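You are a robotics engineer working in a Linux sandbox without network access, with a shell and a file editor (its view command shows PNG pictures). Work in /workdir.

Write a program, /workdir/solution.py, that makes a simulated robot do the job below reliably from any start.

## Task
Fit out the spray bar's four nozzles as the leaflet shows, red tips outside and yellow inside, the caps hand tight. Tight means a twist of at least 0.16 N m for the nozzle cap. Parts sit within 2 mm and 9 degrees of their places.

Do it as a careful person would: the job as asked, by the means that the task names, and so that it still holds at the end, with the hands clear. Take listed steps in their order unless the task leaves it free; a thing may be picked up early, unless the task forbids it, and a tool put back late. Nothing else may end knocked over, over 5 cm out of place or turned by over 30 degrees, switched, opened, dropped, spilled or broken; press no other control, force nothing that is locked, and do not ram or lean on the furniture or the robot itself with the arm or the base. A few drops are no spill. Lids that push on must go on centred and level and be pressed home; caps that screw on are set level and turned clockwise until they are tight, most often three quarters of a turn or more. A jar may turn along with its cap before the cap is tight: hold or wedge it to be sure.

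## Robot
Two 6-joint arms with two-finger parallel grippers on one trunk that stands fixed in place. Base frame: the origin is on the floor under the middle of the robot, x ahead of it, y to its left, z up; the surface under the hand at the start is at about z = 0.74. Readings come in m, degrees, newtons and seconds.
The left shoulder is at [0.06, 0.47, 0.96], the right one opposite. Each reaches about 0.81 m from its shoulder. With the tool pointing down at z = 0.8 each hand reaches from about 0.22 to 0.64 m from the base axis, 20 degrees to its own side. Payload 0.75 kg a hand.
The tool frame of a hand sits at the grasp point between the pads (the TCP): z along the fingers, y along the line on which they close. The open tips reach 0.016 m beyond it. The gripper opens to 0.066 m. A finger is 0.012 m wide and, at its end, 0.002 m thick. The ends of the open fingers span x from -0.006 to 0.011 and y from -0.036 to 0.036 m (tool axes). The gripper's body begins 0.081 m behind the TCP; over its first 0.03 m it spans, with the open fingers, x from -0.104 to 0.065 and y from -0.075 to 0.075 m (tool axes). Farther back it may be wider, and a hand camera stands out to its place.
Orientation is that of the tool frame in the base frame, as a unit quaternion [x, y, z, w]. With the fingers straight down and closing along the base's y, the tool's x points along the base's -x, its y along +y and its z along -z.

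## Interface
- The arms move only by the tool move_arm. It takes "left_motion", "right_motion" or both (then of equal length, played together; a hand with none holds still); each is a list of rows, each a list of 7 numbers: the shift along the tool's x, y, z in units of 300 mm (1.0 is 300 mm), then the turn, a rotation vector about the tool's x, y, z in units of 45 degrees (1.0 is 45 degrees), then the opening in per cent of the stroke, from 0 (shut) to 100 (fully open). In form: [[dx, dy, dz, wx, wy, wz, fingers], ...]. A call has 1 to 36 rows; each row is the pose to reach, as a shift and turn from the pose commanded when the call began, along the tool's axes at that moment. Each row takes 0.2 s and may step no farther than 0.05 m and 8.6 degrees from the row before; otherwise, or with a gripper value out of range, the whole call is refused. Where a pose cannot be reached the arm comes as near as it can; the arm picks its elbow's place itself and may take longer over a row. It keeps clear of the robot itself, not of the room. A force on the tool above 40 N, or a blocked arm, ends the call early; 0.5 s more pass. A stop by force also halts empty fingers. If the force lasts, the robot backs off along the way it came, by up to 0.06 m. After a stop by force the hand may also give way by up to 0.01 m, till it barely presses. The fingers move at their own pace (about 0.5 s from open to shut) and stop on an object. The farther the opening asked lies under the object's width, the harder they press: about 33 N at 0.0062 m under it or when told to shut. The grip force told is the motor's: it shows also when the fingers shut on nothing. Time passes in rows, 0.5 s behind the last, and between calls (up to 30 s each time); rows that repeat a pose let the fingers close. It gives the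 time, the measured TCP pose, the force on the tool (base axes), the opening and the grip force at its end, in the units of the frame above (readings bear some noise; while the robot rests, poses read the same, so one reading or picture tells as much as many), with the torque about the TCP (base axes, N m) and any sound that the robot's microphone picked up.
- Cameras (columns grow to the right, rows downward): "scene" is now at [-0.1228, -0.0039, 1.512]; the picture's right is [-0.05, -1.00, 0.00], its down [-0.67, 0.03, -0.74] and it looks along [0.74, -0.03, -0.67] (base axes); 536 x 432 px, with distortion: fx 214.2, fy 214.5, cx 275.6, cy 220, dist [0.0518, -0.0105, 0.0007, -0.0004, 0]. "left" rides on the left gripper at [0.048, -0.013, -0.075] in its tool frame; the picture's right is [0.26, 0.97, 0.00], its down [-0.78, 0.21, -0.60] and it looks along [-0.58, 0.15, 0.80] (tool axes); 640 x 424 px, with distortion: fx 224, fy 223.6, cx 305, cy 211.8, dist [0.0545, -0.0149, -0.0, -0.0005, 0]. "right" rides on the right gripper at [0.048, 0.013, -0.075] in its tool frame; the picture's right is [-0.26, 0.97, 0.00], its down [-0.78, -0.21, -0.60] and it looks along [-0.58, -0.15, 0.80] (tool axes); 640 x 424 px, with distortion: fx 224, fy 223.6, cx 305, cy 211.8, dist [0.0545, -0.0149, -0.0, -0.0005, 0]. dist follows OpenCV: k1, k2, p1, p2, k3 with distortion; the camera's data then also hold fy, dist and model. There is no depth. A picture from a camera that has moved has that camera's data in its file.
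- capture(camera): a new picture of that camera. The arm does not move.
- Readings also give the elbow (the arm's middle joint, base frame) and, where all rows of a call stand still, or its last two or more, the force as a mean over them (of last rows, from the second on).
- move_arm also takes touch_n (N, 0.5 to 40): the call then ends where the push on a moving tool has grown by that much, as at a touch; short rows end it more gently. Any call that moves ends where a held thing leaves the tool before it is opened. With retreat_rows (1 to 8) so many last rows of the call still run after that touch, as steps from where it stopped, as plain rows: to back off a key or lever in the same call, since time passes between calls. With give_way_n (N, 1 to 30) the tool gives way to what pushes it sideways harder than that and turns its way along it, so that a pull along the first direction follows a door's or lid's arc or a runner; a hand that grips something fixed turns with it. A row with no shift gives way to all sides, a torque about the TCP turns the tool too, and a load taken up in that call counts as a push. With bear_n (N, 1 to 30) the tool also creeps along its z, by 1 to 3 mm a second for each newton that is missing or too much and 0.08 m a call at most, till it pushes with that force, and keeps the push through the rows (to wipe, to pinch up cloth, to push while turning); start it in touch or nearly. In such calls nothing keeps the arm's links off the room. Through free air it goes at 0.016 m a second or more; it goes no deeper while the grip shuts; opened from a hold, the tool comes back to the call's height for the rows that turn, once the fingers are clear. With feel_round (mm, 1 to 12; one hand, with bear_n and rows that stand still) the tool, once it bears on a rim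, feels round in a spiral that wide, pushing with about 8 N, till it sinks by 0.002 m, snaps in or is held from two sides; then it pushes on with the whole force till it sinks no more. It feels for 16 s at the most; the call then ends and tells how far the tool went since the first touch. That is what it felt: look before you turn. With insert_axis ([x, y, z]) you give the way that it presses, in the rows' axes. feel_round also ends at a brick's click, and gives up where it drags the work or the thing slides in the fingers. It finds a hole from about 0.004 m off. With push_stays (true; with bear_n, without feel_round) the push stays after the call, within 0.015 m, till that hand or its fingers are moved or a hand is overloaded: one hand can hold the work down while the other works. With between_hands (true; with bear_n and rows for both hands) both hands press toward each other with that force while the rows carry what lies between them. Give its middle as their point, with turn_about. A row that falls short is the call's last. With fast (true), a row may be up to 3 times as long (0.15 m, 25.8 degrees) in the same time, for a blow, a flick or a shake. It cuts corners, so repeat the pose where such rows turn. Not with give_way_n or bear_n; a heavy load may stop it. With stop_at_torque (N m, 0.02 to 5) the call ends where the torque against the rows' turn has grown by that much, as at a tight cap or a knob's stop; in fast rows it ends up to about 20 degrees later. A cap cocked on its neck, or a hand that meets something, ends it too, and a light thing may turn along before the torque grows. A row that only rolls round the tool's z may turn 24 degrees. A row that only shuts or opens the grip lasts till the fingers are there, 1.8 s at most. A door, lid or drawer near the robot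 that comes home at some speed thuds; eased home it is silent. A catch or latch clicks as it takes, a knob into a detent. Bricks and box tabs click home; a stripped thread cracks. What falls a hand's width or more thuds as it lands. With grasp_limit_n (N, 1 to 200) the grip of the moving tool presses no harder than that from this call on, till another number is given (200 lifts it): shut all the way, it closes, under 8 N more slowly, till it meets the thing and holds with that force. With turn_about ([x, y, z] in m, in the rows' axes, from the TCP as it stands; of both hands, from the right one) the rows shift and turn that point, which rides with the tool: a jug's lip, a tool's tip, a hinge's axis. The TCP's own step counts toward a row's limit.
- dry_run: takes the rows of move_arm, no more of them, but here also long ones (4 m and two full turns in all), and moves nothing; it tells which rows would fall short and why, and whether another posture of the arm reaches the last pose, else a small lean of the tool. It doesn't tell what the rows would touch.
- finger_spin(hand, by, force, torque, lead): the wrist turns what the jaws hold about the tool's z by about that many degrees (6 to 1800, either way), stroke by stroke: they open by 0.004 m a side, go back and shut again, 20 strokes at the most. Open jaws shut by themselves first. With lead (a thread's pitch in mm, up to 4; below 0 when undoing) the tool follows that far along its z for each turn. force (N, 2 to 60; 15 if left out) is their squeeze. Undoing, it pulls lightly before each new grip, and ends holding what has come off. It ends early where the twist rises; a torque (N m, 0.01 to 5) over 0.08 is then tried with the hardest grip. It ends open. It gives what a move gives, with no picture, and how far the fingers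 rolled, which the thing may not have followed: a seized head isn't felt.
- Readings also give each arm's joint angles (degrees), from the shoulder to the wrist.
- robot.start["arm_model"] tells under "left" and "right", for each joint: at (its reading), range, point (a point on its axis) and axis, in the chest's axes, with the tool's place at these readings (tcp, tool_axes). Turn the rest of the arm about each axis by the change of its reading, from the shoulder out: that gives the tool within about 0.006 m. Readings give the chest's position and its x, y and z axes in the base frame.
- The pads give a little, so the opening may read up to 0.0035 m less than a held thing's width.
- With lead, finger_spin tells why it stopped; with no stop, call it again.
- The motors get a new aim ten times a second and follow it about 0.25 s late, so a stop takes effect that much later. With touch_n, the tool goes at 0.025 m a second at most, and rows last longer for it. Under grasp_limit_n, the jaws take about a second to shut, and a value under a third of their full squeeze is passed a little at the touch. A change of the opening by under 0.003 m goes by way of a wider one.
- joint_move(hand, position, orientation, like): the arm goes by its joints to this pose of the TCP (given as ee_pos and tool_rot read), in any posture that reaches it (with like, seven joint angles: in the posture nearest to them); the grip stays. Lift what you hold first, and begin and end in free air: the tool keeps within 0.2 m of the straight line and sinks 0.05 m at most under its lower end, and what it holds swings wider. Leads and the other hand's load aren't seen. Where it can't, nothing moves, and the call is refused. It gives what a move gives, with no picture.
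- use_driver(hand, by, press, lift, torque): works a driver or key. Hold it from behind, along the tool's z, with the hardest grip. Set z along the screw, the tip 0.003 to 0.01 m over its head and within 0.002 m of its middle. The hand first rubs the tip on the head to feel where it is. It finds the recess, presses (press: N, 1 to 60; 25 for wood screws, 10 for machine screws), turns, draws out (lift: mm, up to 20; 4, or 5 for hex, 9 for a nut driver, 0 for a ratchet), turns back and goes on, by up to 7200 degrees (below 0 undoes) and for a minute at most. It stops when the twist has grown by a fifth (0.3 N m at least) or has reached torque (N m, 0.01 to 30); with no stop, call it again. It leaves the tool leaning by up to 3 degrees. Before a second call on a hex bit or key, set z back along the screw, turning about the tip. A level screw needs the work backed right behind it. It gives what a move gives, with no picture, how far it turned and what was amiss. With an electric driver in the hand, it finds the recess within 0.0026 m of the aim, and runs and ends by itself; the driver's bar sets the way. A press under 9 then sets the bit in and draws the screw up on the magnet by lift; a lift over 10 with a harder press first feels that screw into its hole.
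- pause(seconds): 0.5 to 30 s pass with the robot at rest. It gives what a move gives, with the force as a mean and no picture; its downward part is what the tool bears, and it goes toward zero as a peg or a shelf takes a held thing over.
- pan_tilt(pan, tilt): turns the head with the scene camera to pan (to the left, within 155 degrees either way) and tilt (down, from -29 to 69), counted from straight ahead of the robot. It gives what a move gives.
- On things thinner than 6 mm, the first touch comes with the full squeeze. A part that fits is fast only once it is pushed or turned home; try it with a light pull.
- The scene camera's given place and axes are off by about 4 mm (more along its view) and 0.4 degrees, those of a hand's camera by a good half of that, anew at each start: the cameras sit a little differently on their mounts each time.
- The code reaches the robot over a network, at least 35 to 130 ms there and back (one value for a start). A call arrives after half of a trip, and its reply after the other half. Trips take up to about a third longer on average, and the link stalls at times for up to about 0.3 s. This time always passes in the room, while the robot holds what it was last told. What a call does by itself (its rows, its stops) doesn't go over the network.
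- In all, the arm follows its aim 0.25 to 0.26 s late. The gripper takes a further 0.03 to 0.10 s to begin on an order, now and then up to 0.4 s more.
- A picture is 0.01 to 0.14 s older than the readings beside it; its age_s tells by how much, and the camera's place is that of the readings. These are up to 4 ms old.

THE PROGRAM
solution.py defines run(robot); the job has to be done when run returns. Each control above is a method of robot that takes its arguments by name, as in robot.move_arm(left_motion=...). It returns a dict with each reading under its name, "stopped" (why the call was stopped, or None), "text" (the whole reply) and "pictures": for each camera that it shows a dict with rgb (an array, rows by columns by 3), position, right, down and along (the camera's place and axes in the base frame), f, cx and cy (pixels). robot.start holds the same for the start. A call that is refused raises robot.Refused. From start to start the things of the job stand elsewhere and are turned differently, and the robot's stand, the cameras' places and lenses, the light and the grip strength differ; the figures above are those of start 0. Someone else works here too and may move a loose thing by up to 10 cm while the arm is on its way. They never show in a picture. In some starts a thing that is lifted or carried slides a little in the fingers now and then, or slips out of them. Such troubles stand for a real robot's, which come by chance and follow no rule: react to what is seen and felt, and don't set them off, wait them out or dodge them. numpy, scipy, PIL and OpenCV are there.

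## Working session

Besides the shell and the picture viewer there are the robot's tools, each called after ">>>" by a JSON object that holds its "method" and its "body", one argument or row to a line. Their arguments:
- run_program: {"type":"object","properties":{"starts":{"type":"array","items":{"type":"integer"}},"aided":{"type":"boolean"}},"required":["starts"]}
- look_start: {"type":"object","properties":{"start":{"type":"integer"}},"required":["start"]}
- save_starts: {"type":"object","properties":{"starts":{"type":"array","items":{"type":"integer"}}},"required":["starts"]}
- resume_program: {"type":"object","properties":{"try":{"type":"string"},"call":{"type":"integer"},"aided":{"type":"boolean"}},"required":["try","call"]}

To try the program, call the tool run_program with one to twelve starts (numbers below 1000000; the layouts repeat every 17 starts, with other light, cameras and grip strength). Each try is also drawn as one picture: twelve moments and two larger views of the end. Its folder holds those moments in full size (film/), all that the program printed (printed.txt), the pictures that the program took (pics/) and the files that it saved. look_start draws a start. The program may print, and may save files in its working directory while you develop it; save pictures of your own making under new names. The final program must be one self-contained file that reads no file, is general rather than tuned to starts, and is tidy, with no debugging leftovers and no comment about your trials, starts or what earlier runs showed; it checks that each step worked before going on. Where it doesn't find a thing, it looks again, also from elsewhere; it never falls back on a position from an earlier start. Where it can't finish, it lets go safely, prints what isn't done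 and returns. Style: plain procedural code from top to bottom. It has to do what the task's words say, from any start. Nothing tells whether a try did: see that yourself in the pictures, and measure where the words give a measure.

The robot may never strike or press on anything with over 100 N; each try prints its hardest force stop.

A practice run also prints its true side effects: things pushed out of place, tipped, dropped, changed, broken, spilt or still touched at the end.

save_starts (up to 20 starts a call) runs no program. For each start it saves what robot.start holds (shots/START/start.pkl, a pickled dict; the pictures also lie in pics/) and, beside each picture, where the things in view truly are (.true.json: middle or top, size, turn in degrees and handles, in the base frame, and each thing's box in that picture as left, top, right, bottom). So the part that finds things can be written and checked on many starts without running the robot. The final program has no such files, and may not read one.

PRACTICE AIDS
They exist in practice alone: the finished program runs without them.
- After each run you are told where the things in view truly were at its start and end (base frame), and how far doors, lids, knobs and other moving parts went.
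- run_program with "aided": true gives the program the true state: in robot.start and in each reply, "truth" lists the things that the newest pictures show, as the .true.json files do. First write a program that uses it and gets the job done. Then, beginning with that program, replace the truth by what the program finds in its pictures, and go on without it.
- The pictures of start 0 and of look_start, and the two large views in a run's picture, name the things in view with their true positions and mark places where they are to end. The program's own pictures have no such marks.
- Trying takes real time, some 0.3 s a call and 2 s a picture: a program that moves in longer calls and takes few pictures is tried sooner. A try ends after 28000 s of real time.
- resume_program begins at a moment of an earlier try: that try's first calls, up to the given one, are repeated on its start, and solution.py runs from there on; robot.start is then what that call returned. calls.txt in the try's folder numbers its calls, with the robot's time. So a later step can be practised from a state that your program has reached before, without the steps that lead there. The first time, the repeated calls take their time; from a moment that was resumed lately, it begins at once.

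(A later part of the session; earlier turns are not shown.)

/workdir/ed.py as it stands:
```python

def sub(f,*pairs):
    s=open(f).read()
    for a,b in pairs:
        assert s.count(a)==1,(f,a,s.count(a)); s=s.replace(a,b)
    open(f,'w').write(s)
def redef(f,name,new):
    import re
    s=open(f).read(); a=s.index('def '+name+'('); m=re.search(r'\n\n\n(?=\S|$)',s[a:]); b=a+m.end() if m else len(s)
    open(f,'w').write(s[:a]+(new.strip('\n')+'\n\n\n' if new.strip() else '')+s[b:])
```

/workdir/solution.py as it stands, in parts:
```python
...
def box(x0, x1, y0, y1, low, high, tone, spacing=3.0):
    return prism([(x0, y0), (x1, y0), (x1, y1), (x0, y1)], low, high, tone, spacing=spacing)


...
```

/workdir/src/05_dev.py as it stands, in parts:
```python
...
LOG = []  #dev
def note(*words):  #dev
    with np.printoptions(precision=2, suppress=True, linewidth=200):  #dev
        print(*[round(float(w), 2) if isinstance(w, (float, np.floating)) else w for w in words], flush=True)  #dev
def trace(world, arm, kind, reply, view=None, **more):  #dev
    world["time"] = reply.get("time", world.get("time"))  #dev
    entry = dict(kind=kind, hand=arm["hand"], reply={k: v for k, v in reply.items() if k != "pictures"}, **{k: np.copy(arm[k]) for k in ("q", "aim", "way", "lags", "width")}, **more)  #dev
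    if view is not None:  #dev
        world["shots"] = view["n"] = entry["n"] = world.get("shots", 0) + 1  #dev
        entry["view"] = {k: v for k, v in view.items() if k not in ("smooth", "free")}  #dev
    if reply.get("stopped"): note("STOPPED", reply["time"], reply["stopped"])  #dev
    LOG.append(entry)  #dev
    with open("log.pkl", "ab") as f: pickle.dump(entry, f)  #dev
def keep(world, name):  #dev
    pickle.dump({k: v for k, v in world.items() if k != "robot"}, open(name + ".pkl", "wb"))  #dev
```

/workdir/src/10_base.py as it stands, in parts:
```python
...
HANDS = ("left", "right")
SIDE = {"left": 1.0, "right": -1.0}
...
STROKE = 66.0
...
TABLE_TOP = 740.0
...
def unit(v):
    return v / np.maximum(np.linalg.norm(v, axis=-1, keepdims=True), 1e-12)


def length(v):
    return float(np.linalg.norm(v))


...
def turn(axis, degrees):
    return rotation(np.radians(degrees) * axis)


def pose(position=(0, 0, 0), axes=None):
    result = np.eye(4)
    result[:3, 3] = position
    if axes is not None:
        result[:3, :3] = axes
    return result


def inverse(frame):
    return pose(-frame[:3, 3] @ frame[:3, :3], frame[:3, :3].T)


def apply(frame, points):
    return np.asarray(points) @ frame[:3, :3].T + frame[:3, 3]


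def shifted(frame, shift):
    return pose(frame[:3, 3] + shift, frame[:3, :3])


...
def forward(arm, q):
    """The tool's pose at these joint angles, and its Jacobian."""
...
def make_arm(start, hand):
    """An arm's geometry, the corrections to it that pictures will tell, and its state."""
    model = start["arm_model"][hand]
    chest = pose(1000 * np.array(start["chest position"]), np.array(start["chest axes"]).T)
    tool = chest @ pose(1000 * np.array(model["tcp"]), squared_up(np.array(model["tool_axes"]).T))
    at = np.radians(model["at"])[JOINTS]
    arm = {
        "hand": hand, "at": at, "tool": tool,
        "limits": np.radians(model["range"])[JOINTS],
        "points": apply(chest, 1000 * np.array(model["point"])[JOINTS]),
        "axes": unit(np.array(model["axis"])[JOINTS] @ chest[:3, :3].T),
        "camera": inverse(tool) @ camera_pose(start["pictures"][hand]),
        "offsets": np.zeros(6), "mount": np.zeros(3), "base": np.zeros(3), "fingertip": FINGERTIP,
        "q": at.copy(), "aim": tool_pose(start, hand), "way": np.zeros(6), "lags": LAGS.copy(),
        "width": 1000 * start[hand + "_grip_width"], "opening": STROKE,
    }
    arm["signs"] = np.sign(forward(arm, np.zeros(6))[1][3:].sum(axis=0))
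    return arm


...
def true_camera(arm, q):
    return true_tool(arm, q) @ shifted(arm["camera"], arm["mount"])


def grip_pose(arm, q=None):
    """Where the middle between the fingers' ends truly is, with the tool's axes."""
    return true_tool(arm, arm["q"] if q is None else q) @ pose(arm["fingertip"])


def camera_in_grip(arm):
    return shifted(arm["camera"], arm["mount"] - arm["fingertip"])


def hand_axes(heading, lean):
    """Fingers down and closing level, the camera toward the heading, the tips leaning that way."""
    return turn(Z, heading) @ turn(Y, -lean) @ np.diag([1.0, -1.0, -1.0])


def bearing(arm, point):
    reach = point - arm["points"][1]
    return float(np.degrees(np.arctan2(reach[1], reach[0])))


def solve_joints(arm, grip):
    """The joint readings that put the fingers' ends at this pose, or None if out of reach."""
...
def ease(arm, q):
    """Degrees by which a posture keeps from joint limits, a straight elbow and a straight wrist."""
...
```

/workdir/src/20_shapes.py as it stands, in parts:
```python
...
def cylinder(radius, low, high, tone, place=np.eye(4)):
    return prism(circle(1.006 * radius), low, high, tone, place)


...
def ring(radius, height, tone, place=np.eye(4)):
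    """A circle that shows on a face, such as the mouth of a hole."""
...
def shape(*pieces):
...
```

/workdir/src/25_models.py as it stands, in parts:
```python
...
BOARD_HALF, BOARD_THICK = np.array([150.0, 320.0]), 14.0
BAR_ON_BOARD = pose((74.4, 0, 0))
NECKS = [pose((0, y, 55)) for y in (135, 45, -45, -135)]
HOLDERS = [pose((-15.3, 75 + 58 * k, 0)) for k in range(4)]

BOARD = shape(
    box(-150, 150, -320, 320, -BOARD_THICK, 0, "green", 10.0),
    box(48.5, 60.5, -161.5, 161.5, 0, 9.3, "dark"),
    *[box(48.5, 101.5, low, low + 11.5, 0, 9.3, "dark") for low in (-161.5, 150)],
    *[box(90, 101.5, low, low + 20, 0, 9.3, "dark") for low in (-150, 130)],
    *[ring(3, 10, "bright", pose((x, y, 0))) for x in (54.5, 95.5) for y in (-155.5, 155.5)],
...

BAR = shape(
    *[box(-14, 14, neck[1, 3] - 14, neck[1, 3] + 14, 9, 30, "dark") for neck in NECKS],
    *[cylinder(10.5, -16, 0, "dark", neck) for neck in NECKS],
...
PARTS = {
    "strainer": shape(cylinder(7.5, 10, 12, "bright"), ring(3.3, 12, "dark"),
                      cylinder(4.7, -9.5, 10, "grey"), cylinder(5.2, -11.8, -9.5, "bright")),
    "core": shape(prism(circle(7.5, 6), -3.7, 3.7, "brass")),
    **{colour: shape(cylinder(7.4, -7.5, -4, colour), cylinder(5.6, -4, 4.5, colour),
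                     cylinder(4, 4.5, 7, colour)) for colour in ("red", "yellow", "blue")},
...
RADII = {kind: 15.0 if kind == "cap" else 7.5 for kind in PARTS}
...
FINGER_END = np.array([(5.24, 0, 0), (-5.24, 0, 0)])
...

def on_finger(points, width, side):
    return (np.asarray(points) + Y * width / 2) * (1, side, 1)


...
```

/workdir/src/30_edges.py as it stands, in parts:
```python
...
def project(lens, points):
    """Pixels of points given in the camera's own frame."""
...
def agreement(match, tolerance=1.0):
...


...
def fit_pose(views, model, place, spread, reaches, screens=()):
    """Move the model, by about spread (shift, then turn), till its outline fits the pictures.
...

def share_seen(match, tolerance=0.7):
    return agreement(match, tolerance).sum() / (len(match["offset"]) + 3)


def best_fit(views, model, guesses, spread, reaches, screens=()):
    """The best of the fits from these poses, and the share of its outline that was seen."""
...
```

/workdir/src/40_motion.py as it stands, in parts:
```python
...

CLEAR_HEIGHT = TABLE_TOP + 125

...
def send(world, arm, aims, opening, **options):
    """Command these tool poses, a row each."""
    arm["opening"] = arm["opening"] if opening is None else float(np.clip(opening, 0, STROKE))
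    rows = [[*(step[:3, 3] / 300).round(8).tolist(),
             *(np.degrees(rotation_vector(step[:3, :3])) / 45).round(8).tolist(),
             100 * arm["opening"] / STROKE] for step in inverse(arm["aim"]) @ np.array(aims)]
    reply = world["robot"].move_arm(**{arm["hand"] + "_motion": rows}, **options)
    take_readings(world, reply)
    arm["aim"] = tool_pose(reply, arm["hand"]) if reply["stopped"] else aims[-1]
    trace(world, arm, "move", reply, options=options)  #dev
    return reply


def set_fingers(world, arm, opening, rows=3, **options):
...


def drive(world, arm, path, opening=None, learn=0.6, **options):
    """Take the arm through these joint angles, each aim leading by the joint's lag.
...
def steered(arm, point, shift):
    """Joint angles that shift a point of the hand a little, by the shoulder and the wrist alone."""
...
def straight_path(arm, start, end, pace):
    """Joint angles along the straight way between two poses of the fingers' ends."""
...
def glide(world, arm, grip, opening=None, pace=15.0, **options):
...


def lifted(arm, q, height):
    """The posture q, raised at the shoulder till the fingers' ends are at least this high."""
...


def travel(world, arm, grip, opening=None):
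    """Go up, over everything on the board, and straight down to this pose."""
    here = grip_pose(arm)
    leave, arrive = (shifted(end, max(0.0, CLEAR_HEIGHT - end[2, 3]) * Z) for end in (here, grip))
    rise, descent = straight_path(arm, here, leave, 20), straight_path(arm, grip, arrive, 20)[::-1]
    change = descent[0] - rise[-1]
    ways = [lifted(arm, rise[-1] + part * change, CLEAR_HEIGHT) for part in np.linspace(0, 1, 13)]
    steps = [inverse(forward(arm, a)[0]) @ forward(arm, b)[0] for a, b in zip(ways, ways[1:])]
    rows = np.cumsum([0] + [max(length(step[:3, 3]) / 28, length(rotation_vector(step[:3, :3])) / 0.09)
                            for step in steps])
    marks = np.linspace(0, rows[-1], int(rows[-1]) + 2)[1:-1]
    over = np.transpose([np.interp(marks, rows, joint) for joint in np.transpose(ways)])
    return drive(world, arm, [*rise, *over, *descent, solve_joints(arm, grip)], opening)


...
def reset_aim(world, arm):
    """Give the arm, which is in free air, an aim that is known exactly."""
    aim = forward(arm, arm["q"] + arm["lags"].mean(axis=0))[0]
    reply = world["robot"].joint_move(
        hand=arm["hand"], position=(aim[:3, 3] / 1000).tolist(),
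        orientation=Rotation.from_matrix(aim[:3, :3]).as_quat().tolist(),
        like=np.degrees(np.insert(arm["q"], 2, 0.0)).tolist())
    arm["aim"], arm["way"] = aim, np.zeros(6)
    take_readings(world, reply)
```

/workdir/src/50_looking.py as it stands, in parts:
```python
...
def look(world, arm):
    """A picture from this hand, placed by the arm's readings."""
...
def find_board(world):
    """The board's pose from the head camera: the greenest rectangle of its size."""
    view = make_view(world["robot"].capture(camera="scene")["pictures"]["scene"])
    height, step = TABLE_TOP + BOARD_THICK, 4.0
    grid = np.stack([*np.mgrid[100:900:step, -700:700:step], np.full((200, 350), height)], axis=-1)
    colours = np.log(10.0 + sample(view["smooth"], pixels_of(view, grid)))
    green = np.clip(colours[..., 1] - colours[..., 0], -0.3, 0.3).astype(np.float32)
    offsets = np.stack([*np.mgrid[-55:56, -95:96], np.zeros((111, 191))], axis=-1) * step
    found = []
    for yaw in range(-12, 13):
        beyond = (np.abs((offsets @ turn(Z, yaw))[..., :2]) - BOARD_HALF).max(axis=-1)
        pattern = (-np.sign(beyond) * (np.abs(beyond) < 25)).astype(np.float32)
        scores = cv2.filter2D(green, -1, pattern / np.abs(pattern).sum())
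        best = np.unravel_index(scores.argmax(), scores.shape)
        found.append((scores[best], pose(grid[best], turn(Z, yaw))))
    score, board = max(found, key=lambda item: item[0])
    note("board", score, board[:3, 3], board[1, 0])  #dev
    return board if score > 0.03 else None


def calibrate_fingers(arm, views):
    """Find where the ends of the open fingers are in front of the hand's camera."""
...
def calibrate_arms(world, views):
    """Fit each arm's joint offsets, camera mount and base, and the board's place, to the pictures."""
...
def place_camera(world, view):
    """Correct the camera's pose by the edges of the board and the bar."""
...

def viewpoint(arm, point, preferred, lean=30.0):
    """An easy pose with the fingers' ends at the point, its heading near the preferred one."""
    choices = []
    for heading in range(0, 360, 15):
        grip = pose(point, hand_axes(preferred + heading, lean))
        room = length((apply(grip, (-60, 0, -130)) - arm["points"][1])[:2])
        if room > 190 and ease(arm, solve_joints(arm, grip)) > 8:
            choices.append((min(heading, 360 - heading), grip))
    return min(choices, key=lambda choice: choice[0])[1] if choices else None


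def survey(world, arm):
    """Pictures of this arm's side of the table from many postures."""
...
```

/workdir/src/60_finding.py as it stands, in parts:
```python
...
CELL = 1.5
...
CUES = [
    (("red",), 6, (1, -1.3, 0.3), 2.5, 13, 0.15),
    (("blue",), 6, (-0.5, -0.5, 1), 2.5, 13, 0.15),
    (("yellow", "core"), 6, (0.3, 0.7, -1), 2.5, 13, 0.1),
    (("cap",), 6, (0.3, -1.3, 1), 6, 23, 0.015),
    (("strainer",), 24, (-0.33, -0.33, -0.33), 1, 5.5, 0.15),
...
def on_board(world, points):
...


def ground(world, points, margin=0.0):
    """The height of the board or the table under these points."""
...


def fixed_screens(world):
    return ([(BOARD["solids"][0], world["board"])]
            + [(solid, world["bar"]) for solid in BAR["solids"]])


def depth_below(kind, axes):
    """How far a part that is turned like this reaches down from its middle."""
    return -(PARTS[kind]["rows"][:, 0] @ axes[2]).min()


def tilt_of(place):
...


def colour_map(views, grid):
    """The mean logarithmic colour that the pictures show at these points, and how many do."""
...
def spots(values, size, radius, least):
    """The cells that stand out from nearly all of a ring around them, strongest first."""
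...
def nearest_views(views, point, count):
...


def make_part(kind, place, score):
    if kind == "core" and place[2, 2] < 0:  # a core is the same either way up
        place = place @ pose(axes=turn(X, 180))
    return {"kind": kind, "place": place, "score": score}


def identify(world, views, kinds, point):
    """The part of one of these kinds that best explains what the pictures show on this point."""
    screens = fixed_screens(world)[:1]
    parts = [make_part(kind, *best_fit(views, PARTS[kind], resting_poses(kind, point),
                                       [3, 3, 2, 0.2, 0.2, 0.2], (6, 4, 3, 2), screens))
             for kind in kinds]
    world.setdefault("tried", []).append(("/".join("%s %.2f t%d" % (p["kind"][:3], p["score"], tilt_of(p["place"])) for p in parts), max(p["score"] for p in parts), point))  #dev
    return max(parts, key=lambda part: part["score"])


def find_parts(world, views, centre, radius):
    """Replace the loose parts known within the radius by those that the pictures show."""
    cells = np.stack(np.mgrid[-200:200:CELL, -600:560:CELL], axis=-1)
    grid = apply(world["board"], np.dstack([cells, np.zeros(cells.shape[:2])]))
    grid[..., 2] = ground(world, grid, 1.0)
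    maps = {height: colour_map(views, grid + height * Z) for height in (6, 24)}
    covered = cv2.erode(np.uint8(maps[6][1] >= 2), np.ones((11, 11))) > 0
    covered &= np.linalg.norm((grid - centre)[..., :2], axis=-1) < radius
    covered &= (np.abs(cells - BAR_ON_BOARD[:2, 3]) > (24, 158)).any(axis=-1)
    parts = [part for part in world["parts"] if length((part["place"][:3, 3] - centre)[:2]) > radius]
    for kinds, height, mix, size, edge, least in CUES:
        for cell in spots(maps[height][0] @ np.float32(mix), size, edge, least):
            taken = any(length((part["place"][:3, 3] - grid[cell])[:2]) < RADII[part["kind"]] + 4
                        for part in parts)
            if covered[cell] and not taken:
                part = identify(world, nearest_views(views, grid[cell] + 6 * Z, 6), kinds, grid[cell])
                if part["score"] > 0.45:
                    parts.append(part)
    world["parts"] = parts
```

View /workdir/v/a.png

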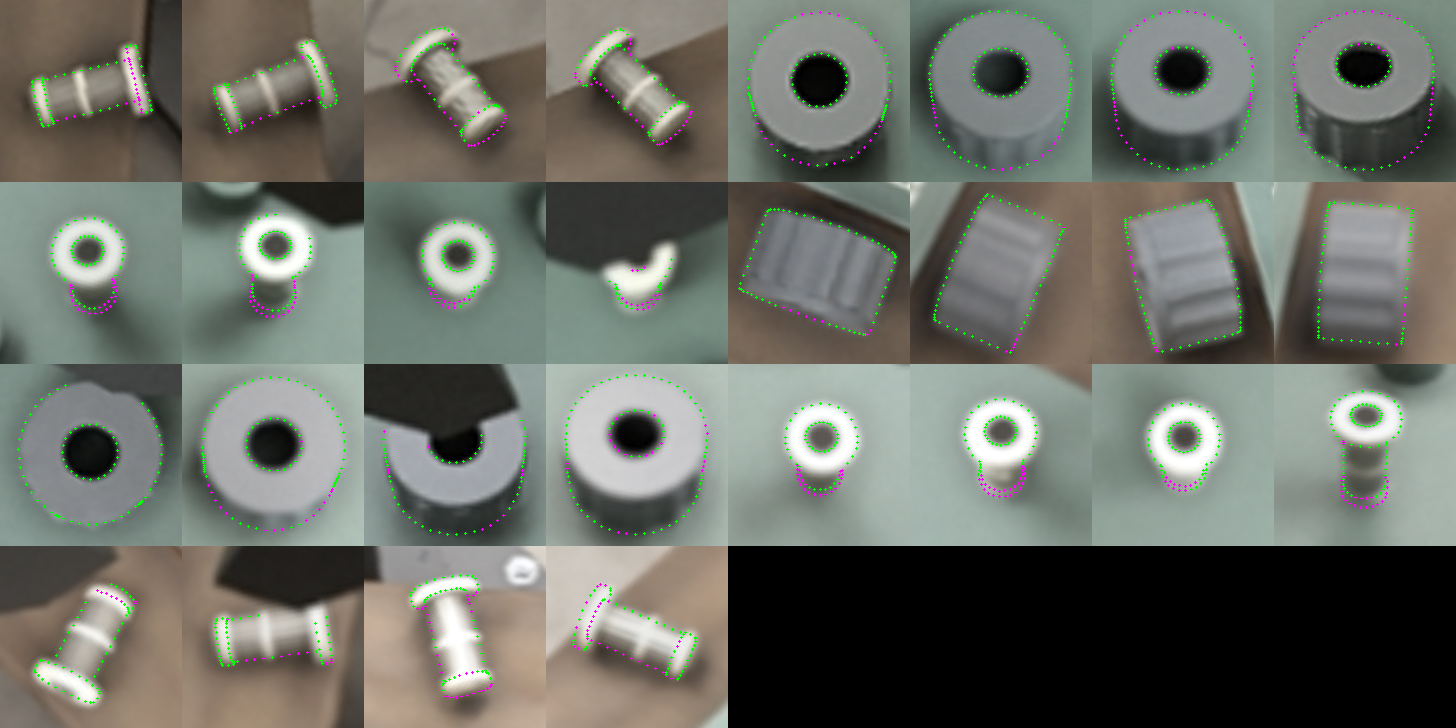

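```bash
cd /workdir; python3 - <<'EOF'
from ed import *
sub('src/25_models.py',('cylinder(5.2, -11.8,','cylinder(5.1, -11.4,'),
('''BAR = shape(
    *[box(-14, 14, neck[1, 3] - 14, neck[1, 3] + 14, 9, 30, "dark") for neck in NECKS],''','''NECK = shape(box(-14, 14, -14, 14, -46, -25, "dark", 1.5), cylinder(10.5, -16, 0, "dark"),
             cylinder(12, -25, -17, None), ring(BORE, 0, "dark"))

BAR = shape(
    *[box(-14, 14, neck[1, 3] - 14, neck[1, 3] + 14, 9, 30, "dark") for neck in NECKS],'''),
('''HOLDERS = [''','''BORE = 8.0
HOLDERS = ['''),
('''

def on_finger''','''
# Corners of the convex pieces of a hand, from the middle between the fingers' ends.
FINGER = np.array([(5.3, 0, 0), (-5.3, 0, 0), (5.3, 2.5, 0), (-5.3, 2, 0), (9.2, 14.4, -25),
                   (-36, 0, -80), (-36, 30, -80), (18, 0, -80), (18, 40, -80)])
HAND_BODY = [np.array([(x, y, z) for x in xs for y in (-half, half) for z in (front, -135)], float)
             for xs, half, front in (((-40, 25), 76, -92), ((20, 63), 36, -90), ((-108, -30), 26, -116))]


def on_finger'''))
redef('src/30_edges.py','share_seen','''
def share_seen(match):
    tolerance = np.hypot(0.55, 0.4 * np.linalg.norm(match["slope"], axis=1))
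    return agreement(match, tolerance).sum() / (len(match["offset"]) + 3)
''')
sub('src/40_motion.py',('TABLE_TOP + 125','TABLE_TOP + 112\nBOARD_TO_LEAFLET = 165.0'),
('''    trace(world, arm, "move", reply, options=options)  #dev
''','''    trace(world, arm, "move", reply, options=options)  #dev
    if reply["stopped"] and "stop_at_torque" not in options:
        raise RuntimeError(f"the {arm['hand']} arm was stopped: {reply['stopped']}")
'''),
('lifted(arm, rise[-1] + part * change, CLEAR_HEIGHT)','kept_clear(world, arm, rise[-1] + part * change)'))
redef('src/40_motion.py','lifted','''
def kept_clear(world, arm, q):
    """The posture q, with the hand moved above the bar's height and in front of the leaflet."""
    wall = np.inf if world["board"] is None else world["board"][0, 3] + BOARD_TO_LEAFLET
    for _ in range(2):
        corners = apply(grip_pose(arm, q), np.vstack([np.zeros(3), *HAND_BODY]))
        shift = min(0, wall - corners[:, 0].max()) * X + max(0, CLEAR_HEIGHT - corners[:, 2].min()) * Z
        rows = forward(arm, q)[1][:3, :3]
        q = q + np.r_[np.linalg.solve(rows.T @ rows + 900 * np.eye(3), rows.T @ shift), 0, 0, 0]
    return q
''')
redef('src/40_motion.py','park','''
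def settle(world, arm, goal, point=np.zeros(3), tolerance=0.5):
    """Bring a point of the hand down to the goal in small steps; gives the error that is left."""
    for tries_left in range(7, -1, -1):
        error = goal - apply(grip_pose(arm), point)
        if not tries_left or (length(error[:2]) < tolerance and error[2] > -0.7):
            world["settles"] = 7 - tries_left  #dev
            return error
        q = steered(arm, point, error)
        q[1] = max(q[1], arm["q"][1]) if error[2] < 1.5 else q[1]
        drive(world, arm, list(np.linspace(arm["q"], q, 2 + int(length(error) / 3))[1:]))


def park(world, arm):
    """Go to the arm's own side, out of the other arm's way."""
    place = pose((330, 480 * SIDE[arm["hand"]], 960), hand_axes(180, 0))
    if length((grip_pose(arm) - place)[:3, 3]) > 40:
        travel(world, arm, place)


def make_way(world, arm):
    for other in world["arms"].values():
        if other is not arm:
            park(world, other)
''')
sub('src/50_looking.py',('''def viewpoint(''','''def sight(world, arm):
    """A picture placed by the board and the bar, with the way from it to the arm's own reckoning."""
    view = look(world, arm)
    place_camera(world, view)
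    view["to_arm"] = true_camera(arm, view["q"]) @ inverse(view["camera"])
    return view


def viewpoint('''))
redef('src/60_finding.py','find_parts','''
def find_parts(world, views):
    """The loose parts that the pictures show."""
    cells = np.stack(np.mgrid[-196:170:CELL, -600:560:CELL], axis=-1)
    grid = apply(world["board"], np.dstack([cells, np.zeros(cells.shape[:2])]))
    grid[..., 2] = ground(world, grid, 1.0)
    maps = {height: colour_map(views, grid + height * Z) for height in (6, 24)}
    covered = cv2.erode(np.uint8(maps[6][1] >= 2), np.ones((11, 11))) > 0
    covered &= (np.abs(cells - BAR_ON_BOARD[:2, 3]) > (24, 158)).any(axis=-1)
    for holder in HOLDERS:
        covered &= np.linalg.norm(cells - holder[:2, 3], axis=-1) > 11
    parts = []
    for kinds, height, mix, size, edge, least in CUES:
        for cell in spots(maps[height][0] @ np.float32(mix), size, edge, least):
            taken = any(length((part["place"][:3, 3] - grid[cell])[:2]) < RADII[part["kind"]] + 4
                        for part in parts)
            if covered[cell] and not taken:
                part = identify(world, nearest_views(views, grid[cell] + 6 * Z, 6), kinds, grid[cell])
                if part["score"] > 0.47:
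                    parts.append(part)
    return parts


def take_stock(world):
    """Look the table over with both hands: calibrate the arms, and find the board and the parts."""
    make_way(world, None)
    board = find_board(world)
    if board is None:
        raise RuntimeError("the board was not seen")
    world["board"], views = board, []
    for arm in world["arms"].values():
        own = survey(world, arm)
        if not calibrate_fingers(arm, own):
            raise RuntimeError("the fingers were not seen")
        views += own
    for arm in world["arms"].values():
        arm.update(offsets=np.zeros(6), base=np.zeros(3), fingertip=arm["fingertip"] - arm["mount"],
                   mount=np.zeros(3))
    if not calibrate_arms(world, views):
        raise RuntimeError("the pictures do not fit the board")
    for view in views:
        view["camera"] = true_camera(world["arms"][view["hand"]], view["q"])
        place_camera(world, view)
    world["parts"] = find_parts(world, views)
    note("parts", *["%s %.2f t%d" % (p["kind"][:3], p["score"], tilt_of(p["place"])) for p in world["parts"]])  #dev


def views_around(world, arm, point, heading):
    """Close, slanting pictures of a point from the sides that the arm can reach."""
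    views = []
    for side in heading + np.arange(0, 360, 90):
        for lean in (-15, 0, 15, 30):
            axes = hand_axes(side, lean)
            line_of_sight = axes @ unit(np.array([-0.3, 0.0, 1.0]))
            eye = point + line_of_sight * (point[2] - CLEAR_HEIGHT - 80) / -line_of_sight[2]
            grip = pose(eye - axes @ camera_in_grip(arm)[:3, 3], axes)
            grip[2, 3] = max(grip[2, 3], CLEAR_HEIGHT)
            if ease(arm, solve_joints(arm, grip)) > 4 and headroom(world, arm, grip, STROKE) > 0:
                travel(world, arm, grip, STROKE)
                views.append(sight(world, arm))
                break
    return views


def inspect(world, arm, part):
    """Find from close by how a part stands or lies."""
    centre, axis = part["place"][:3, 3], part["place"][:3, 2]
    views = views_around(world, arm, centre, np.degrees(np.arctan2(axis[1], axis[0])) + 20)
    point = np.r_[centre[:2], ground(world, centre)]
    part.update(identify(world, views, [part["kind"]], point), inspected=True)
    note("  inspect", part["kind"], [v["n"] for v in views], part["score"], part["place"][:3, 3], "tilt", tilt_of(part["place"]), part["place"][:3, 2], true(centre))  #dev
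    if part["score"] < 0.45:
        raise RuntimeError(f"a {part['kind']} is not where it was")
''')
redef('src/60_finding.py','fixed_screens','')
sub('src/60_finding.py',('    screens = fixed_screens(world)[:1]\n',''),('(6, 4, 3, 2), screens))','(6, 4, 3, 2), board_screen(world)))'),
('def depth_below','''def board_screen(world):
    return [(BOARD["solids"][0], world["board"])]


def depth_below'''),('"score": score}','"score": score, "inspected": False}'))
open('src/05_dev.py','a').write('''def true(near, radius=14):  #dev
    found = [t for t in LOG[-1]["reply"].get("truth", []) if "spray bar" not in t["name"] and length(np.array(t.get("centre", [9, 9])[:2]) * 1000 - near[:2]) < radius]  #dev
    return "T:" + ";".join("%s %d,%d,%d t%d y%d" % (t["name"].replace("nozzle ", "").replace("swirl ", "")[:3], *np.rint(np.array(t["centre"]) * 1000), t["tilt"], t["yaw"]) for t in found)  #dev
''')
EOF
cat > src/70_planning.py <<'EOF'
# ---------------------------------------------------------------- planning grasps

PINCH = {"strainer": 12.5, "core": 5.0, "red": 5.0, "yellow": 5.0, "cap": 3.0}  # over the middle
SLANT = {"strainer": 0, "core": -8, "red": -8, "yellow": -8, "cap": 0}  # as it enters a neck
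TOPPLE = {"strainer": 9, "core": 35, "red": 28, "yellow": 28, "cap": 35}  # it rights itself from here
LEAN_RANGE = (-45, 40)


def wrapped(degrees):
    return (degrees + 180) % 360 - 180


def hand_pieces(width):
    return [on_finger(FINGER, width, side) for side in (-1, 1)] + HAND_BODY


def headroom(world, arm, grip, width):
    """How far the hand keeps from the ground, the things beside the board, and the robot."""
    corners = apply(grip, np.vstack(hand_pieces(width)))
    away = np.linalg.norm(corners - grip[:3, 3], axis=1)
    ahead = on_board(world, corners)[:, 0]
    floor = ground(world, corners, 1.0)
    floor[(floor == TABLE_TOP) & (away > 70) & (ahead > -BOARD_HALF[0])] += 36
    floor[corners[:, 0] < 175] = 845
    floor[ahead > BOARD_TO_LEAFLET] = 1200
    from_shoulder = np.linalg.norm((corners - arm["points"][1])[:, :2], axis=1).min()
    return min((corners[:, 2] - floor - 0.04 * np.maximum(away - 25, 0)).min(), from_shoulder - 150)


def obstacles(world, point, but=None):
    """Points on the edges of all that stands near this point."""
    things = [(BOARD, world["board"])]
    things += [(PARTS[part["kind"]], part["place"]) for part in world["parts"] if part is not but]
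    points = np.vstack([apply(place, solid["rows"][:, 0])
                        for model, place in things for solid in model["solids"]])
    return points[np.linalg.norm(points - point, axis=1) < 220]


def clearance(grip, width, points):
    """How far the hand keeps from these points, less a margin that grows toward the wrist."""
    points = apply(inverse(grip), points)
    margin = 0.04 * np.maximum(np.linalg.norm(points, axis=1) - 25, 0)
    planes = [ConvexHull(piece).equations for piece in hand_pieces(width)]
    return min(((points @ plane[:, :3].T + plane[:, 3]).max(axis=1) - margin).min(initial=50.0)
               for plane in planes)


def reach_ease(arm, grip):
    """The ease of a pose and of the way straight down to it."""
    above = shifted(grip, (CLEAR_HEIGHT - grip[2, 3]) * Z)
    return min(ease(arm, solve_joints(arm, end)) for end in (grip, above))


def merit(world, arm, grip, width, points):
    """How good a pose is to take or leave a part in; minus infinity if it can't be taken."""
    if headroom(world, arm, grip, width) < 0.5 or (easy := reach_ease(arm, grip)) < 3:
        return -np.inf
    room = clearance(grip, width, points)
    return 0.3 * min(easy, 15) + 1.5 * min(room, 5) + 6 * min(room - 1, 0)


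def grasp_on(part, heading, lean):
    """The pose in which the fingers' ends pinch the end of the part that is toward the hand."""
    axes, place = hand_axes(heading, lean), part["place"]
    toward_hand = -np.sign(place[:3, 2] @ axes[:, 2]) * place[:3, 2]
    grip = pose(place[:3, 3] + PINCH[part["kind"]] * toward_hand, axes) @ pose(3.5 * Z)
    floor = place[2, 3] - depth_below(part["kind"], place[:3, :3])
    return shifted(grip, max(0.0, floor + 1.3 - apply(grip, FINGER_END)[:, 2].min()) * Z)


def lean_to_stand(part, heading, lean):
    """The hand's lean at which the part, once taken like this, is upright."""
    axis = part["place"][:3, 2] @ turn(Z, heading)
    return wrapped(lean - np.degrees(np.arctan2(-axis[0], axis[2])))


def open_width(kind):
    return 2 * RADII[kind] + 14


def plan_grasp(world, arm, part, leans):
    """The merit, heading and lean of the best grasp with one of these leans."""
    place, choices = part["place"], [(-np.inf, 0, 0)]
    points = obstacles(world, place[:3, 3], part)
    if 20 < tilt_of(place) < 160:
        headings = np.degrees(np.arctan2(place[1, 2], place[0, 2])) + np.array([0, 180])
    else:
        headings = np.arange(0, 360, 12)
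    for heading in headings:
        for lean in leans:
            upright = lean_to_stand(part, heading, lean)
            beyond = abs(upright - np.clip(upright, *LEAN_RANGE))
            value = merit(world, arm, grasp_on(part, heading, lean), open_width(part["kind"]), points)
            choices.append((value - 0.4 * beyond - 0.06 * abs(lean - 32), heading, lean))
    return max(choices)


def neck_top(world, index):
    return (world["bar"] @ NECKS[index])[:3, 3]


def neck_heading(world, arm, index, lean):
    """The ease and heading of the best posture over a neck, with the camera on top."""
    top = neck_top(world, index)
    headings = bearing(arm, top) + np.array([-35, -25, -15, 15, 25, 35])
    return max((reach_ease(arm, pose(top + 3 * Z, hand_axes(heading, lean)) @ pose(2 * X)), heading)
               for heading in headings)


def fitting_leans(world, arm, kind, index):
    """The leans with which this arm may take an upright part so as to fit it on this neck."""
    return [lean for lean in (24, 32, 37, 41)
            if neck_heading(world, arm, index, lean + SLANT[kind])[0] > 3]


def free_spots(world, wanted):
    """Points on the front of the board, those with most room and near the wanted one first."""
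    cells = np.mgrid[-120:11:13, -285:286:15, 0:1].reshape(3, -1).T
    points = apply(world["board"], cells)
    points = points[np.argsort(np.linalg.norm(points - wanted, axis=1))[:150]]
    others = obstacles(world, points[0])[:, :2]
    value = [min(np.linalg.norm(others - point[:2], axis=1).min(), 45) - 0.08 * length(point - wanted)
             for point in points]
    return points[np.argsort(value)[::-1]]


def plan_release(world, arm, kind, held, wanted, taker=None, leans=()):
    """Where to set a held part down: upright if the hand can lean so far, else on its side.

    A part that ends upright is put where the taker, if there is one, can take it with these leans.
    """
    upright = np.degrees(np.arctan2(held[0, 2], -held[2, 2]))
    lean = np.clip(upright, *LEAN_RANGE)
    stands = abs(upright - lean) < TOPPLE[kind]
    if not stands:
        lean = np.clip(upright - 90 * np.sign(upright), *LEAN_RANGE)
    for spot in free_spots(world, wanted)[:40]:
        points, choices = obstacles(world, spot), []
        for swing in range(0, 360, 20) if stands else (-100, -80, 80, 100):
            axes = hand_axes(bearing(arm, spot) + swing, lean)
            place = pose(spot + depth_below(kind, axes @ held[:3, :3]) * Z, axes @ held[:3, :3])
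            grip = place @ inverse(held)
            grip = shifted(grip, max(0.0, spot[2] + 1 - apply(grip, FINGER_END)[:, 2].min()) * Z)
            choices.append((merit(world, arm, grip, open_width(kind), points), grip, place))
        value, grip, place = max(choices, key=lambda choice: choice[0])
        part = make_part(kind, pose(spot + depth_below(kind, np.eye(3)) * Z) if stands else place, 1.0)
        if value > 6 and not (stands and taker and plan_grasp(world, taker, part, leans)[0] < 6):
            return grip, part
    raise RuntimeError(f"there is no room to set a {kind} down")


EOF
cat > src/80_handling.py <<'EOF'
# ---------------------------------------------------------------- handling

SEATS = {"strainer": -25.0, "core": -9.0, "red": 2.5, "yellow": 2.5, "cap": -1.0}  # over the neck's top
CARRY_FORCE = 10


def is_level(part):
    return not 20 < tilt_of(part["place"]) < 160


def refit_part(world, view, part):
    """Bring a loose part's pose up to date from a close picture."""
    kind, place = part["kind"], part["place"]
    if is_level(part):
        axes = turn(X, 180 * (tilt_of(place) > 90))
        centre = np.r_[place[:2, 3], ground(world, place[:3, 3], 20 * (place[2, 3] > 755) - 10)]
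        guesses = [pose(centre + depth_below(kind, axes) * Z, turn(Z, yaw) @ axes) for yaw in (0, 20, 40)]
        spread = [3, 3, 0, 0, 0, 0.2]
    else:
        guesses, spread = [place], [2, 2, 0.3, 0.02, 0.02, 0.05]
    part["place"], score = best_fit([view], PARTS[kind], guesses, spread, (9, 5, 3, 2), board_screen(world))
    note("  refit", view["n"], score, part["place"][:3, 3] - place[:3, 3])  #dev
    if score < 0.35:
        raise RuntimeError(f"a {kind} is not where it was")


def in_hand(arm, view, kind, held):
    """The pose of a held part in the fingers, from a picture and its last known pose there."""
    found, score = best_fit([{**view, "camera": camera_in_grip(arm)}], PARTS[kind], [held],
                            [1.5, 0.3, 1.5, 0.03, 0.1, 0.1], (7, 4, 3, 2))
    note("  in hand", view["n"], score, (found - held)[:3, 3], "turn", np.degrees(np.cross(held[:3, 2], found[:3, 2])), true((grip_pose(arm) @ held)[:3, 3]))  #dev
    return found


def pick(world, arm, part, heading, lean):
    """Take a part and lift it; gives its pose in the fingers."""
    kind = part["kind"]
    make_way(world, arm)
    travel(world, arm, shifted(grasp_on(part, heading, lean), 26 * Z), open_width(kind) + 6)
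    for height in (9, 0):
        view = sight(world, arm)
        refit_part(world, view, part)
        grip = view["to_arm"] @ shifted(grasp_on(part, heading, lean), height * Z)
        if height:
            glide(world, arm, grip, open_width(kind), pace=4)
    was = true(part["place"][:3, 3])  #dev
    error = settle(world, arm, grip[:3, 3], tolerance=0.6)
    if length(error) > 2.5:
        raise RuntimeError(f"the fingers did not get down to a {kind}")
    held = inverse(grip_pose(arm)) @ view["to_arm"] @ part["place"]
    set_fingers(world, arm, 0, 1, grasp_limit_n=CARRY_FORCE)
    note("  pick", arm["hand"], kind, round(heading), lean, "err", error, world["settles"], "width", arm["width"], was)  #dev
    if arm["width"] < 6:
        raise RuntimeError(f"the fingers missed a {kind}")
    world["parts"] = [other for other in world["parts"] if other is not part]
    arm["load"] = kind, shifted(held, -held[1, 3] * Y)
    glide(world, arm, shifted(grip, 26 * Z), pace=7)


def set_down(world, arm, wanted, taker=None, leans=()):
    """Put the held part on a free spot of the board."""
    kind, held = arm["load"]
    grip, part = plan_release(world, arm, kind, held, wanted, taker, leans)
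    travel(world, arm, shifted(grip, 10 * Z))
    view = sight(world, arm)
    place = grip @ in_hand(arm, view, kind, held)
    gap = place[2, 3] - depth_below(kind, place[:3, :3]) - ground(world, place[:3, 3])
    grip = view["to_arm"] @ shifted(grip, np.clip(-gap, 0, 4) * Z)
    error = settle(world, arm, grip[:3, 3], tolerance=3)
    part["place"][:2, 3] = place[:2, 3] - error[:2]
    set_fingers(world, arm, open_width(kind), 1)
    arm["load"] = None
    world["parts"].append(part)
    note("  set down", part["place"][:3, 3], "tilt", tilt_of(place), "gap", gap, error)  #dev
    glide(world, arm, shifted(grip, 26 * Z), pace=5)


def neck_in(world, view, index):
    """The middle of a neck's top, as this picture shows it."""
    world["bar"] = fit_pose([view], BAR, world["bar"], [0.3, 0.3, 0, 0, 0, 0.001], (3, 2))[0]
    place, match = fit_pose([view], NECK, world["bar"] @ NECKS[index], [0.3, 0.3, 0, 0, 0, 0], (3, 2))
    note("  neck", view["n"], view["fit"][0], "bar", on_board(world, world["bar"][:3, 3])[:2], "local", place[:2, 3] - neck_top(world, index)[:2], share_seen(match))  #dev
    return place[:3, 3]


def hide_load(arm, view):
    kind, held = arm["load"]
    pixels = project(view["lens"], apply(inverse(camera_in_grip(arm)) @ held, PARTS[kind]["rows"][:, 0]))
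    hull = cv2.convexHull(np.rint(pixels).astype(np.int32))
    cv2.fillConvexPoly(view["free"], hull, 0)
    cv2.polylines(view["free"], [hull], True, 0, 7)


def hover(world, arm, index):
    """Hold the part just over a neck; gives the neck's top and the part's foot in the fingers."""
    kind, held = arm["load"]
    lean = np.degrees(np.arctan2(held[0, 2], -held[2, 2])) + SLANT[kind]
    axes = hand_axes(neck_heading(world, arm, index, lean)[1], lean)
    half = depth_below(kind, np.eye(3))
    travel(world, arm, pose(neck_top(world, index) + 16 * Z - axes @ apply(held, -half * Z), axes))
    for height in (7, 3):
        view = sight(world, arm)
        arm["load"] = kind, in_hand(arm, view, kind, held)
        hide_load(arm, view)
        top, foot = apply(view["to_arm"], neck_in(world, view, index)), apply(arm["load"][1], -half * Z)
        error = settle(world, arm, top + height * Z, foot, 0.5 if height < 5 else 1.0)
        note("   top", top, "foot", foot, "err", error, world["settles"])  #dev
    return top, foot


def insert(world, arm, index):
    """Lower the held part into or onto a neck, and let go of it once it has gone in."""
    kind = arm["load"][0]
    depth = {"strainer": 18.0, "core": 3.5, "cap": 11.0}.get(kind, 6.0)
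    for attempt in range(3):
        top, foot = hover(world, arm, index)
        ahead = unit(grip_pose(arm)[:3, 2] * (1, 1, 0)) * -np.sign(SLANT[kind] or 1)
        if SLANT[kind]:
            way = [(-1.2, 0, 2), (-1.2, 0, 1), (-1.2, 0, 0), (-1.2, 0, -0.7), (-0.5, 0, -1), (0, 0, -1.3),
                   (0.5, 0.5, -1.5), (1, -0.5, -1.8), (1.5, 1, -2), (1.5, -1, -2.5), (1, 0, -3),
                   (0.5, 0, -depth), (0, 0, -depth - 0.1)]
        else:
            way = [(0, 0, -down) for down in np.linspace(-2, depth, 14)]
        error = top - apply(grip_pose(arm), foot)
        shifts = error + np.array(way) @ [ahead, np.cross(Z, ahead), Z]
        drive(world, arm, [steered(arm, foot, shift) for shift in shifts], learn=0)
        reached = apply(grip_pose(arm), foot) - top
        note("  down", kind, reached @ np.transpose([ahead, np.cross(Z, ahead), Z]), look(world, arm)["n"], true(top))  #dev
        above = shifted(grip_pose(arm), (depth + 8) * Z)
        if -reached[2] > 0.7 * depth:
            set_fingers(world, arm, open_width(kind), 1)
            arm["load"] = None
            glide(world, arm, above, 45, pace=5)
            note("  after", sight(world, arm)["n"], true(top))  #dev
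            return True
        glide(world, arm, above, pace=4)
    return False


# ---------------------------------------------------------------- screwing a cap on

def screw_pose(centre, heading, lean):
    return pose(centre + 2.5 * Z, hand_axes(heading, lean)) @ pose(3.5 * Z)


def plan_strokes(arm, centre):
    """The swing and the lean of the longest stroke that the arm can make around a cap."""
    choices = [(0, 0)]
    for lean in (-25, -32, -38):
        for swing in range(10, 61, 5):
            ends = [screw_pose(centre, bearing(arm, centre) + 180 + side, lean) for side in (-swing, 0, swing + 6)]
            if min(reach_ease(arm, end) for end in ends) > 3:
                choices.append((swing, lean))
    return max(choices)


def tighten(world, arm, index):
    """Turn a cap clockwise, stroke by stroke, till it is tight."""
    centre = neck_top(world, index) + SEATS["cap"] * Z
    swing, lean = plan_strokes(arm, centre)
    middle, turned = bearing(arm, centre) + 180, 0.0
    travel(world, arm, shifted(screw_pose(centre, middle + swing + 6, lean), 22 * Z), 50)
    view = sight(world, arm)
    centre = apply(view["to_arm"], neck_in(world, view, index)) + SEATS["cap"] * Z
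    stops = 0
    while turned < 1500:
        here = centre - 5 * min(turned / 1080, 1) * Z
        back = np.arange(wrapped(heading_of(arm) - middle), swing + 6, 5)
        path = [solve_joints(arm, screw_pose(here + 3 * Z, middle + side, lean)) for side in back]
        if not turned:
            path = straight_path(arm, grip_pose(arm), screw_pose(here + 3 * Z, middle + swing + 6, lean), 5)
        path += [solve_joints(arm, screw_pose(here + 0.5 * side * Z, middle + swing + side, lean)) for side in (6, 4, 2, 0)]
        drive(world, arm, path, 46)
        set_fingers(world, arm, 0, 1, grasp_limit_n=25)
        first = heading_of(arm)
        e0 = (grip_pose(arm) - screw_pose(here, first, lean))[:3, 3]  #dev
        path = [solve_joints(arm, screw_pose(here, middle + side, lean)) for side in np.arange(swing - 5, -swing - 1, -5)]
        reply = drive(world, arm, path, learn=0, stop_at_torque=0.25)
        step = wrapped(first - heading_of(arm))
        turned += step
        e1 = (grip_pose(arm) - screw_pose(here, heading_of(arm), lean))[:3, 3]; width = arm["width"]  #dev
        set_fingers(world, arm, 46, 1)
        note("   stroke", lean, round(step), round(turned), e0, e1, width, reply[arm["hand"] + "_ft_torque"], reply[arm["hand"] + "_wrist_force"], reply[arm["hand"] + "_grasp_force"])  #dev
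        stops = stops + 1 if reply["stopped"] else 0
        if stops > 1:
            break
    glide(world, arm, shifted(grip_pose(arm), 22 * Z), pace=5)
    note("  tight", sight(world, arm)["n"], true(centre))  #dev
    return True


def heading_of(arm):
    across = grip_pose(arm)[:3, 1]
    return np.degrees(np.arctan2(across[0], -across[1]))


EOF
cat > src/90_job.py <<'EOF'
# ---------------------------------------------------------------- the job

STEPS = ([("strainer", index) for index in range(4)] + [("core", index) for index in range(4)]
         + [("red", 0), ("yellow", 1), ("yellow", 2), ("red", 3)] + [("cap", index) for index in range(4)])


def choose_part(world, kind, count):
    """The leftmost of the likeliest loose parts of a kind, as the necks are served from the left."""
    parts = sorted((part for part in world["parts"] if part["kind"] == kind), key=lambda part: -part["score"])
    if not parts:
        raise RuntimeError(f"no loose {kind} was found")
    return max(parts[:count], key=lambda part: part["place"][1, 3])


def advance(world, kind, index, count):
    """Fit a part, or else bring it a step nearer to that; tells whether it is fitted."""
    part, arms = choose_part(world, kind, count), list(world["arms"].values())
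    centre = part["place"][:3, 3]
    near = min(arms, key=lambda arm: length(centre - arm["points"][1]))
    if tilt_of(part["place"]) > 20 and not part["inspected"]:
        make_way(world, near)
        inspect(world, near, part)
    if tilt_of(part["place"]) <= 20:
        plans = [(plan_grasp(world, arm, part, fitting_leans(world, arm, kind, index)), arm) for arm in arms]
        (value, heading, lean), arm = max(plans, key=lambda plan: plan[0])
        note("  direct", value)  #dev
        if value > 2:
            pick(world, arm, part, heading, lean)
            if insert(world, arm, index):
                return kind != "cap" or tighten(world, arm, index)
            set_down(world, arm, centre)
            return False
    leans = (0, 15, 30) if tilt_of(part["place"]) <= 20 else (-45, -38, -28, -15, 0, 15, 25, 33, 40)
    plans = [(plan_grasp(world, arm, part, leans), arm) for arm in arms]
    (value, heading, lean), arm = max(plans, key=lambda plan: plan[0])
    note("  indirect", value)  #dev
    if value == -np.inf:
        raise RuntimeError(f"a {kind} is out of reach")
    pick(world, arm, part, heading, lean)
    taker = min(arms, key=lambda arm: length(neck_top(world, index) - arm["points"][1]))
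    wanted = np.array([world["board"][0, 3] - 90, 110 * SIDE[arm["hand"]] * (taker is arm), centre[2]])
    set_down(world, arm, wanted, taker, fitting_leans(world, taker, kind, index))
    return False


def recover(world):
    """After a mishap: put down what is still held, and clear the hands."""
    for arm in world["arms"].values():
        if arm["load"] and arm["width"] > 6:
            set_down(world, arm, grip_pose(arm)[:3, 3])
        arm["load"] = None


def work(world):
    for number, (kind, index) in enumerate(STEPS):
        if number < world["done"] or number >= world.get("until", 99): continue  #dev
        count = sum(other == kind for other, _ in STEPS[number:])
        note("STEP", number, kind, index, "call", world["calls"], "time", world.get("time")); keep(world, "s%d" % number)  #dev
        for attempt in range(8):
            try:
                if world["stale"]:
                    recover(world)
                    take_stock(world)
                    world["stale"] = False
                    keep(world, "t%d" % number); note("call", world["calls"])  #dev
                if advance(world, kind, index, count):
                    break
            except RuntimeError as trouble:
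                print(f"Looking again, as {trouble}.")
                world["stale"] = True
        else:
            return
        world["done"] += 1


def run(robot):
    world = {"robot": robot, "arms": {hand: make_arm(robot.start, hand) for hand in HANDS},
             "board": None, "parts": [], "stale": True, "done": 0}
    world["calls"] = 0  #dev
    world.update(globals().get("EXTRA", {}))  #dev
    for arm in world["arms"].values():
        reset_aim(world, arm)
    work(world)
    make_way(world, None)
EOF
python3 - <<'EOF'
from ed import *
sub('src/10_base.py',('"opening": STROKE,','"opening": STROKE, "load": None,'))
sub('src/05_dev.py',('''    world["time"] =''','''    world["calls"] = world.get("calls", 0) + 1  #dev
    world["time"] ='''),('entry = dict(kind=kind,','entry = dict(kind=kind, call=world["calls"],'))
sub('src/40_motion.py',('''    arm["aim"], arm["way"] = aim, np.zeros(6)
''','''    arm["aim"], arm["way"] = aim, np.zeros(6)
    world["calls"] += 1  #dev
'''))
sub('src/50_looking.py',('''    height, step = TABLE''','''    world["calls"] += 1  #dev
    height, step = TABLE'''))
# notes go to a file, not to the reply
sub('src/05_dev.py',('for w in words], flush=True)','for w in words], flush=True, **({"file": open("notes.txt", "a")} if "/runs/" in os.getcwd() else {}))'))
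EOF
head -5 runs/021_start18/calls.txt; echo 'EXTRA={"until":6}' > x/until.py; ./build.sh x/until.py
```

```text
1 0.8 s joint_move
2 4.6 s move_arm
3 5.4 s joint_move
4 9.3 s move_arm
5 9.4 s capture
```

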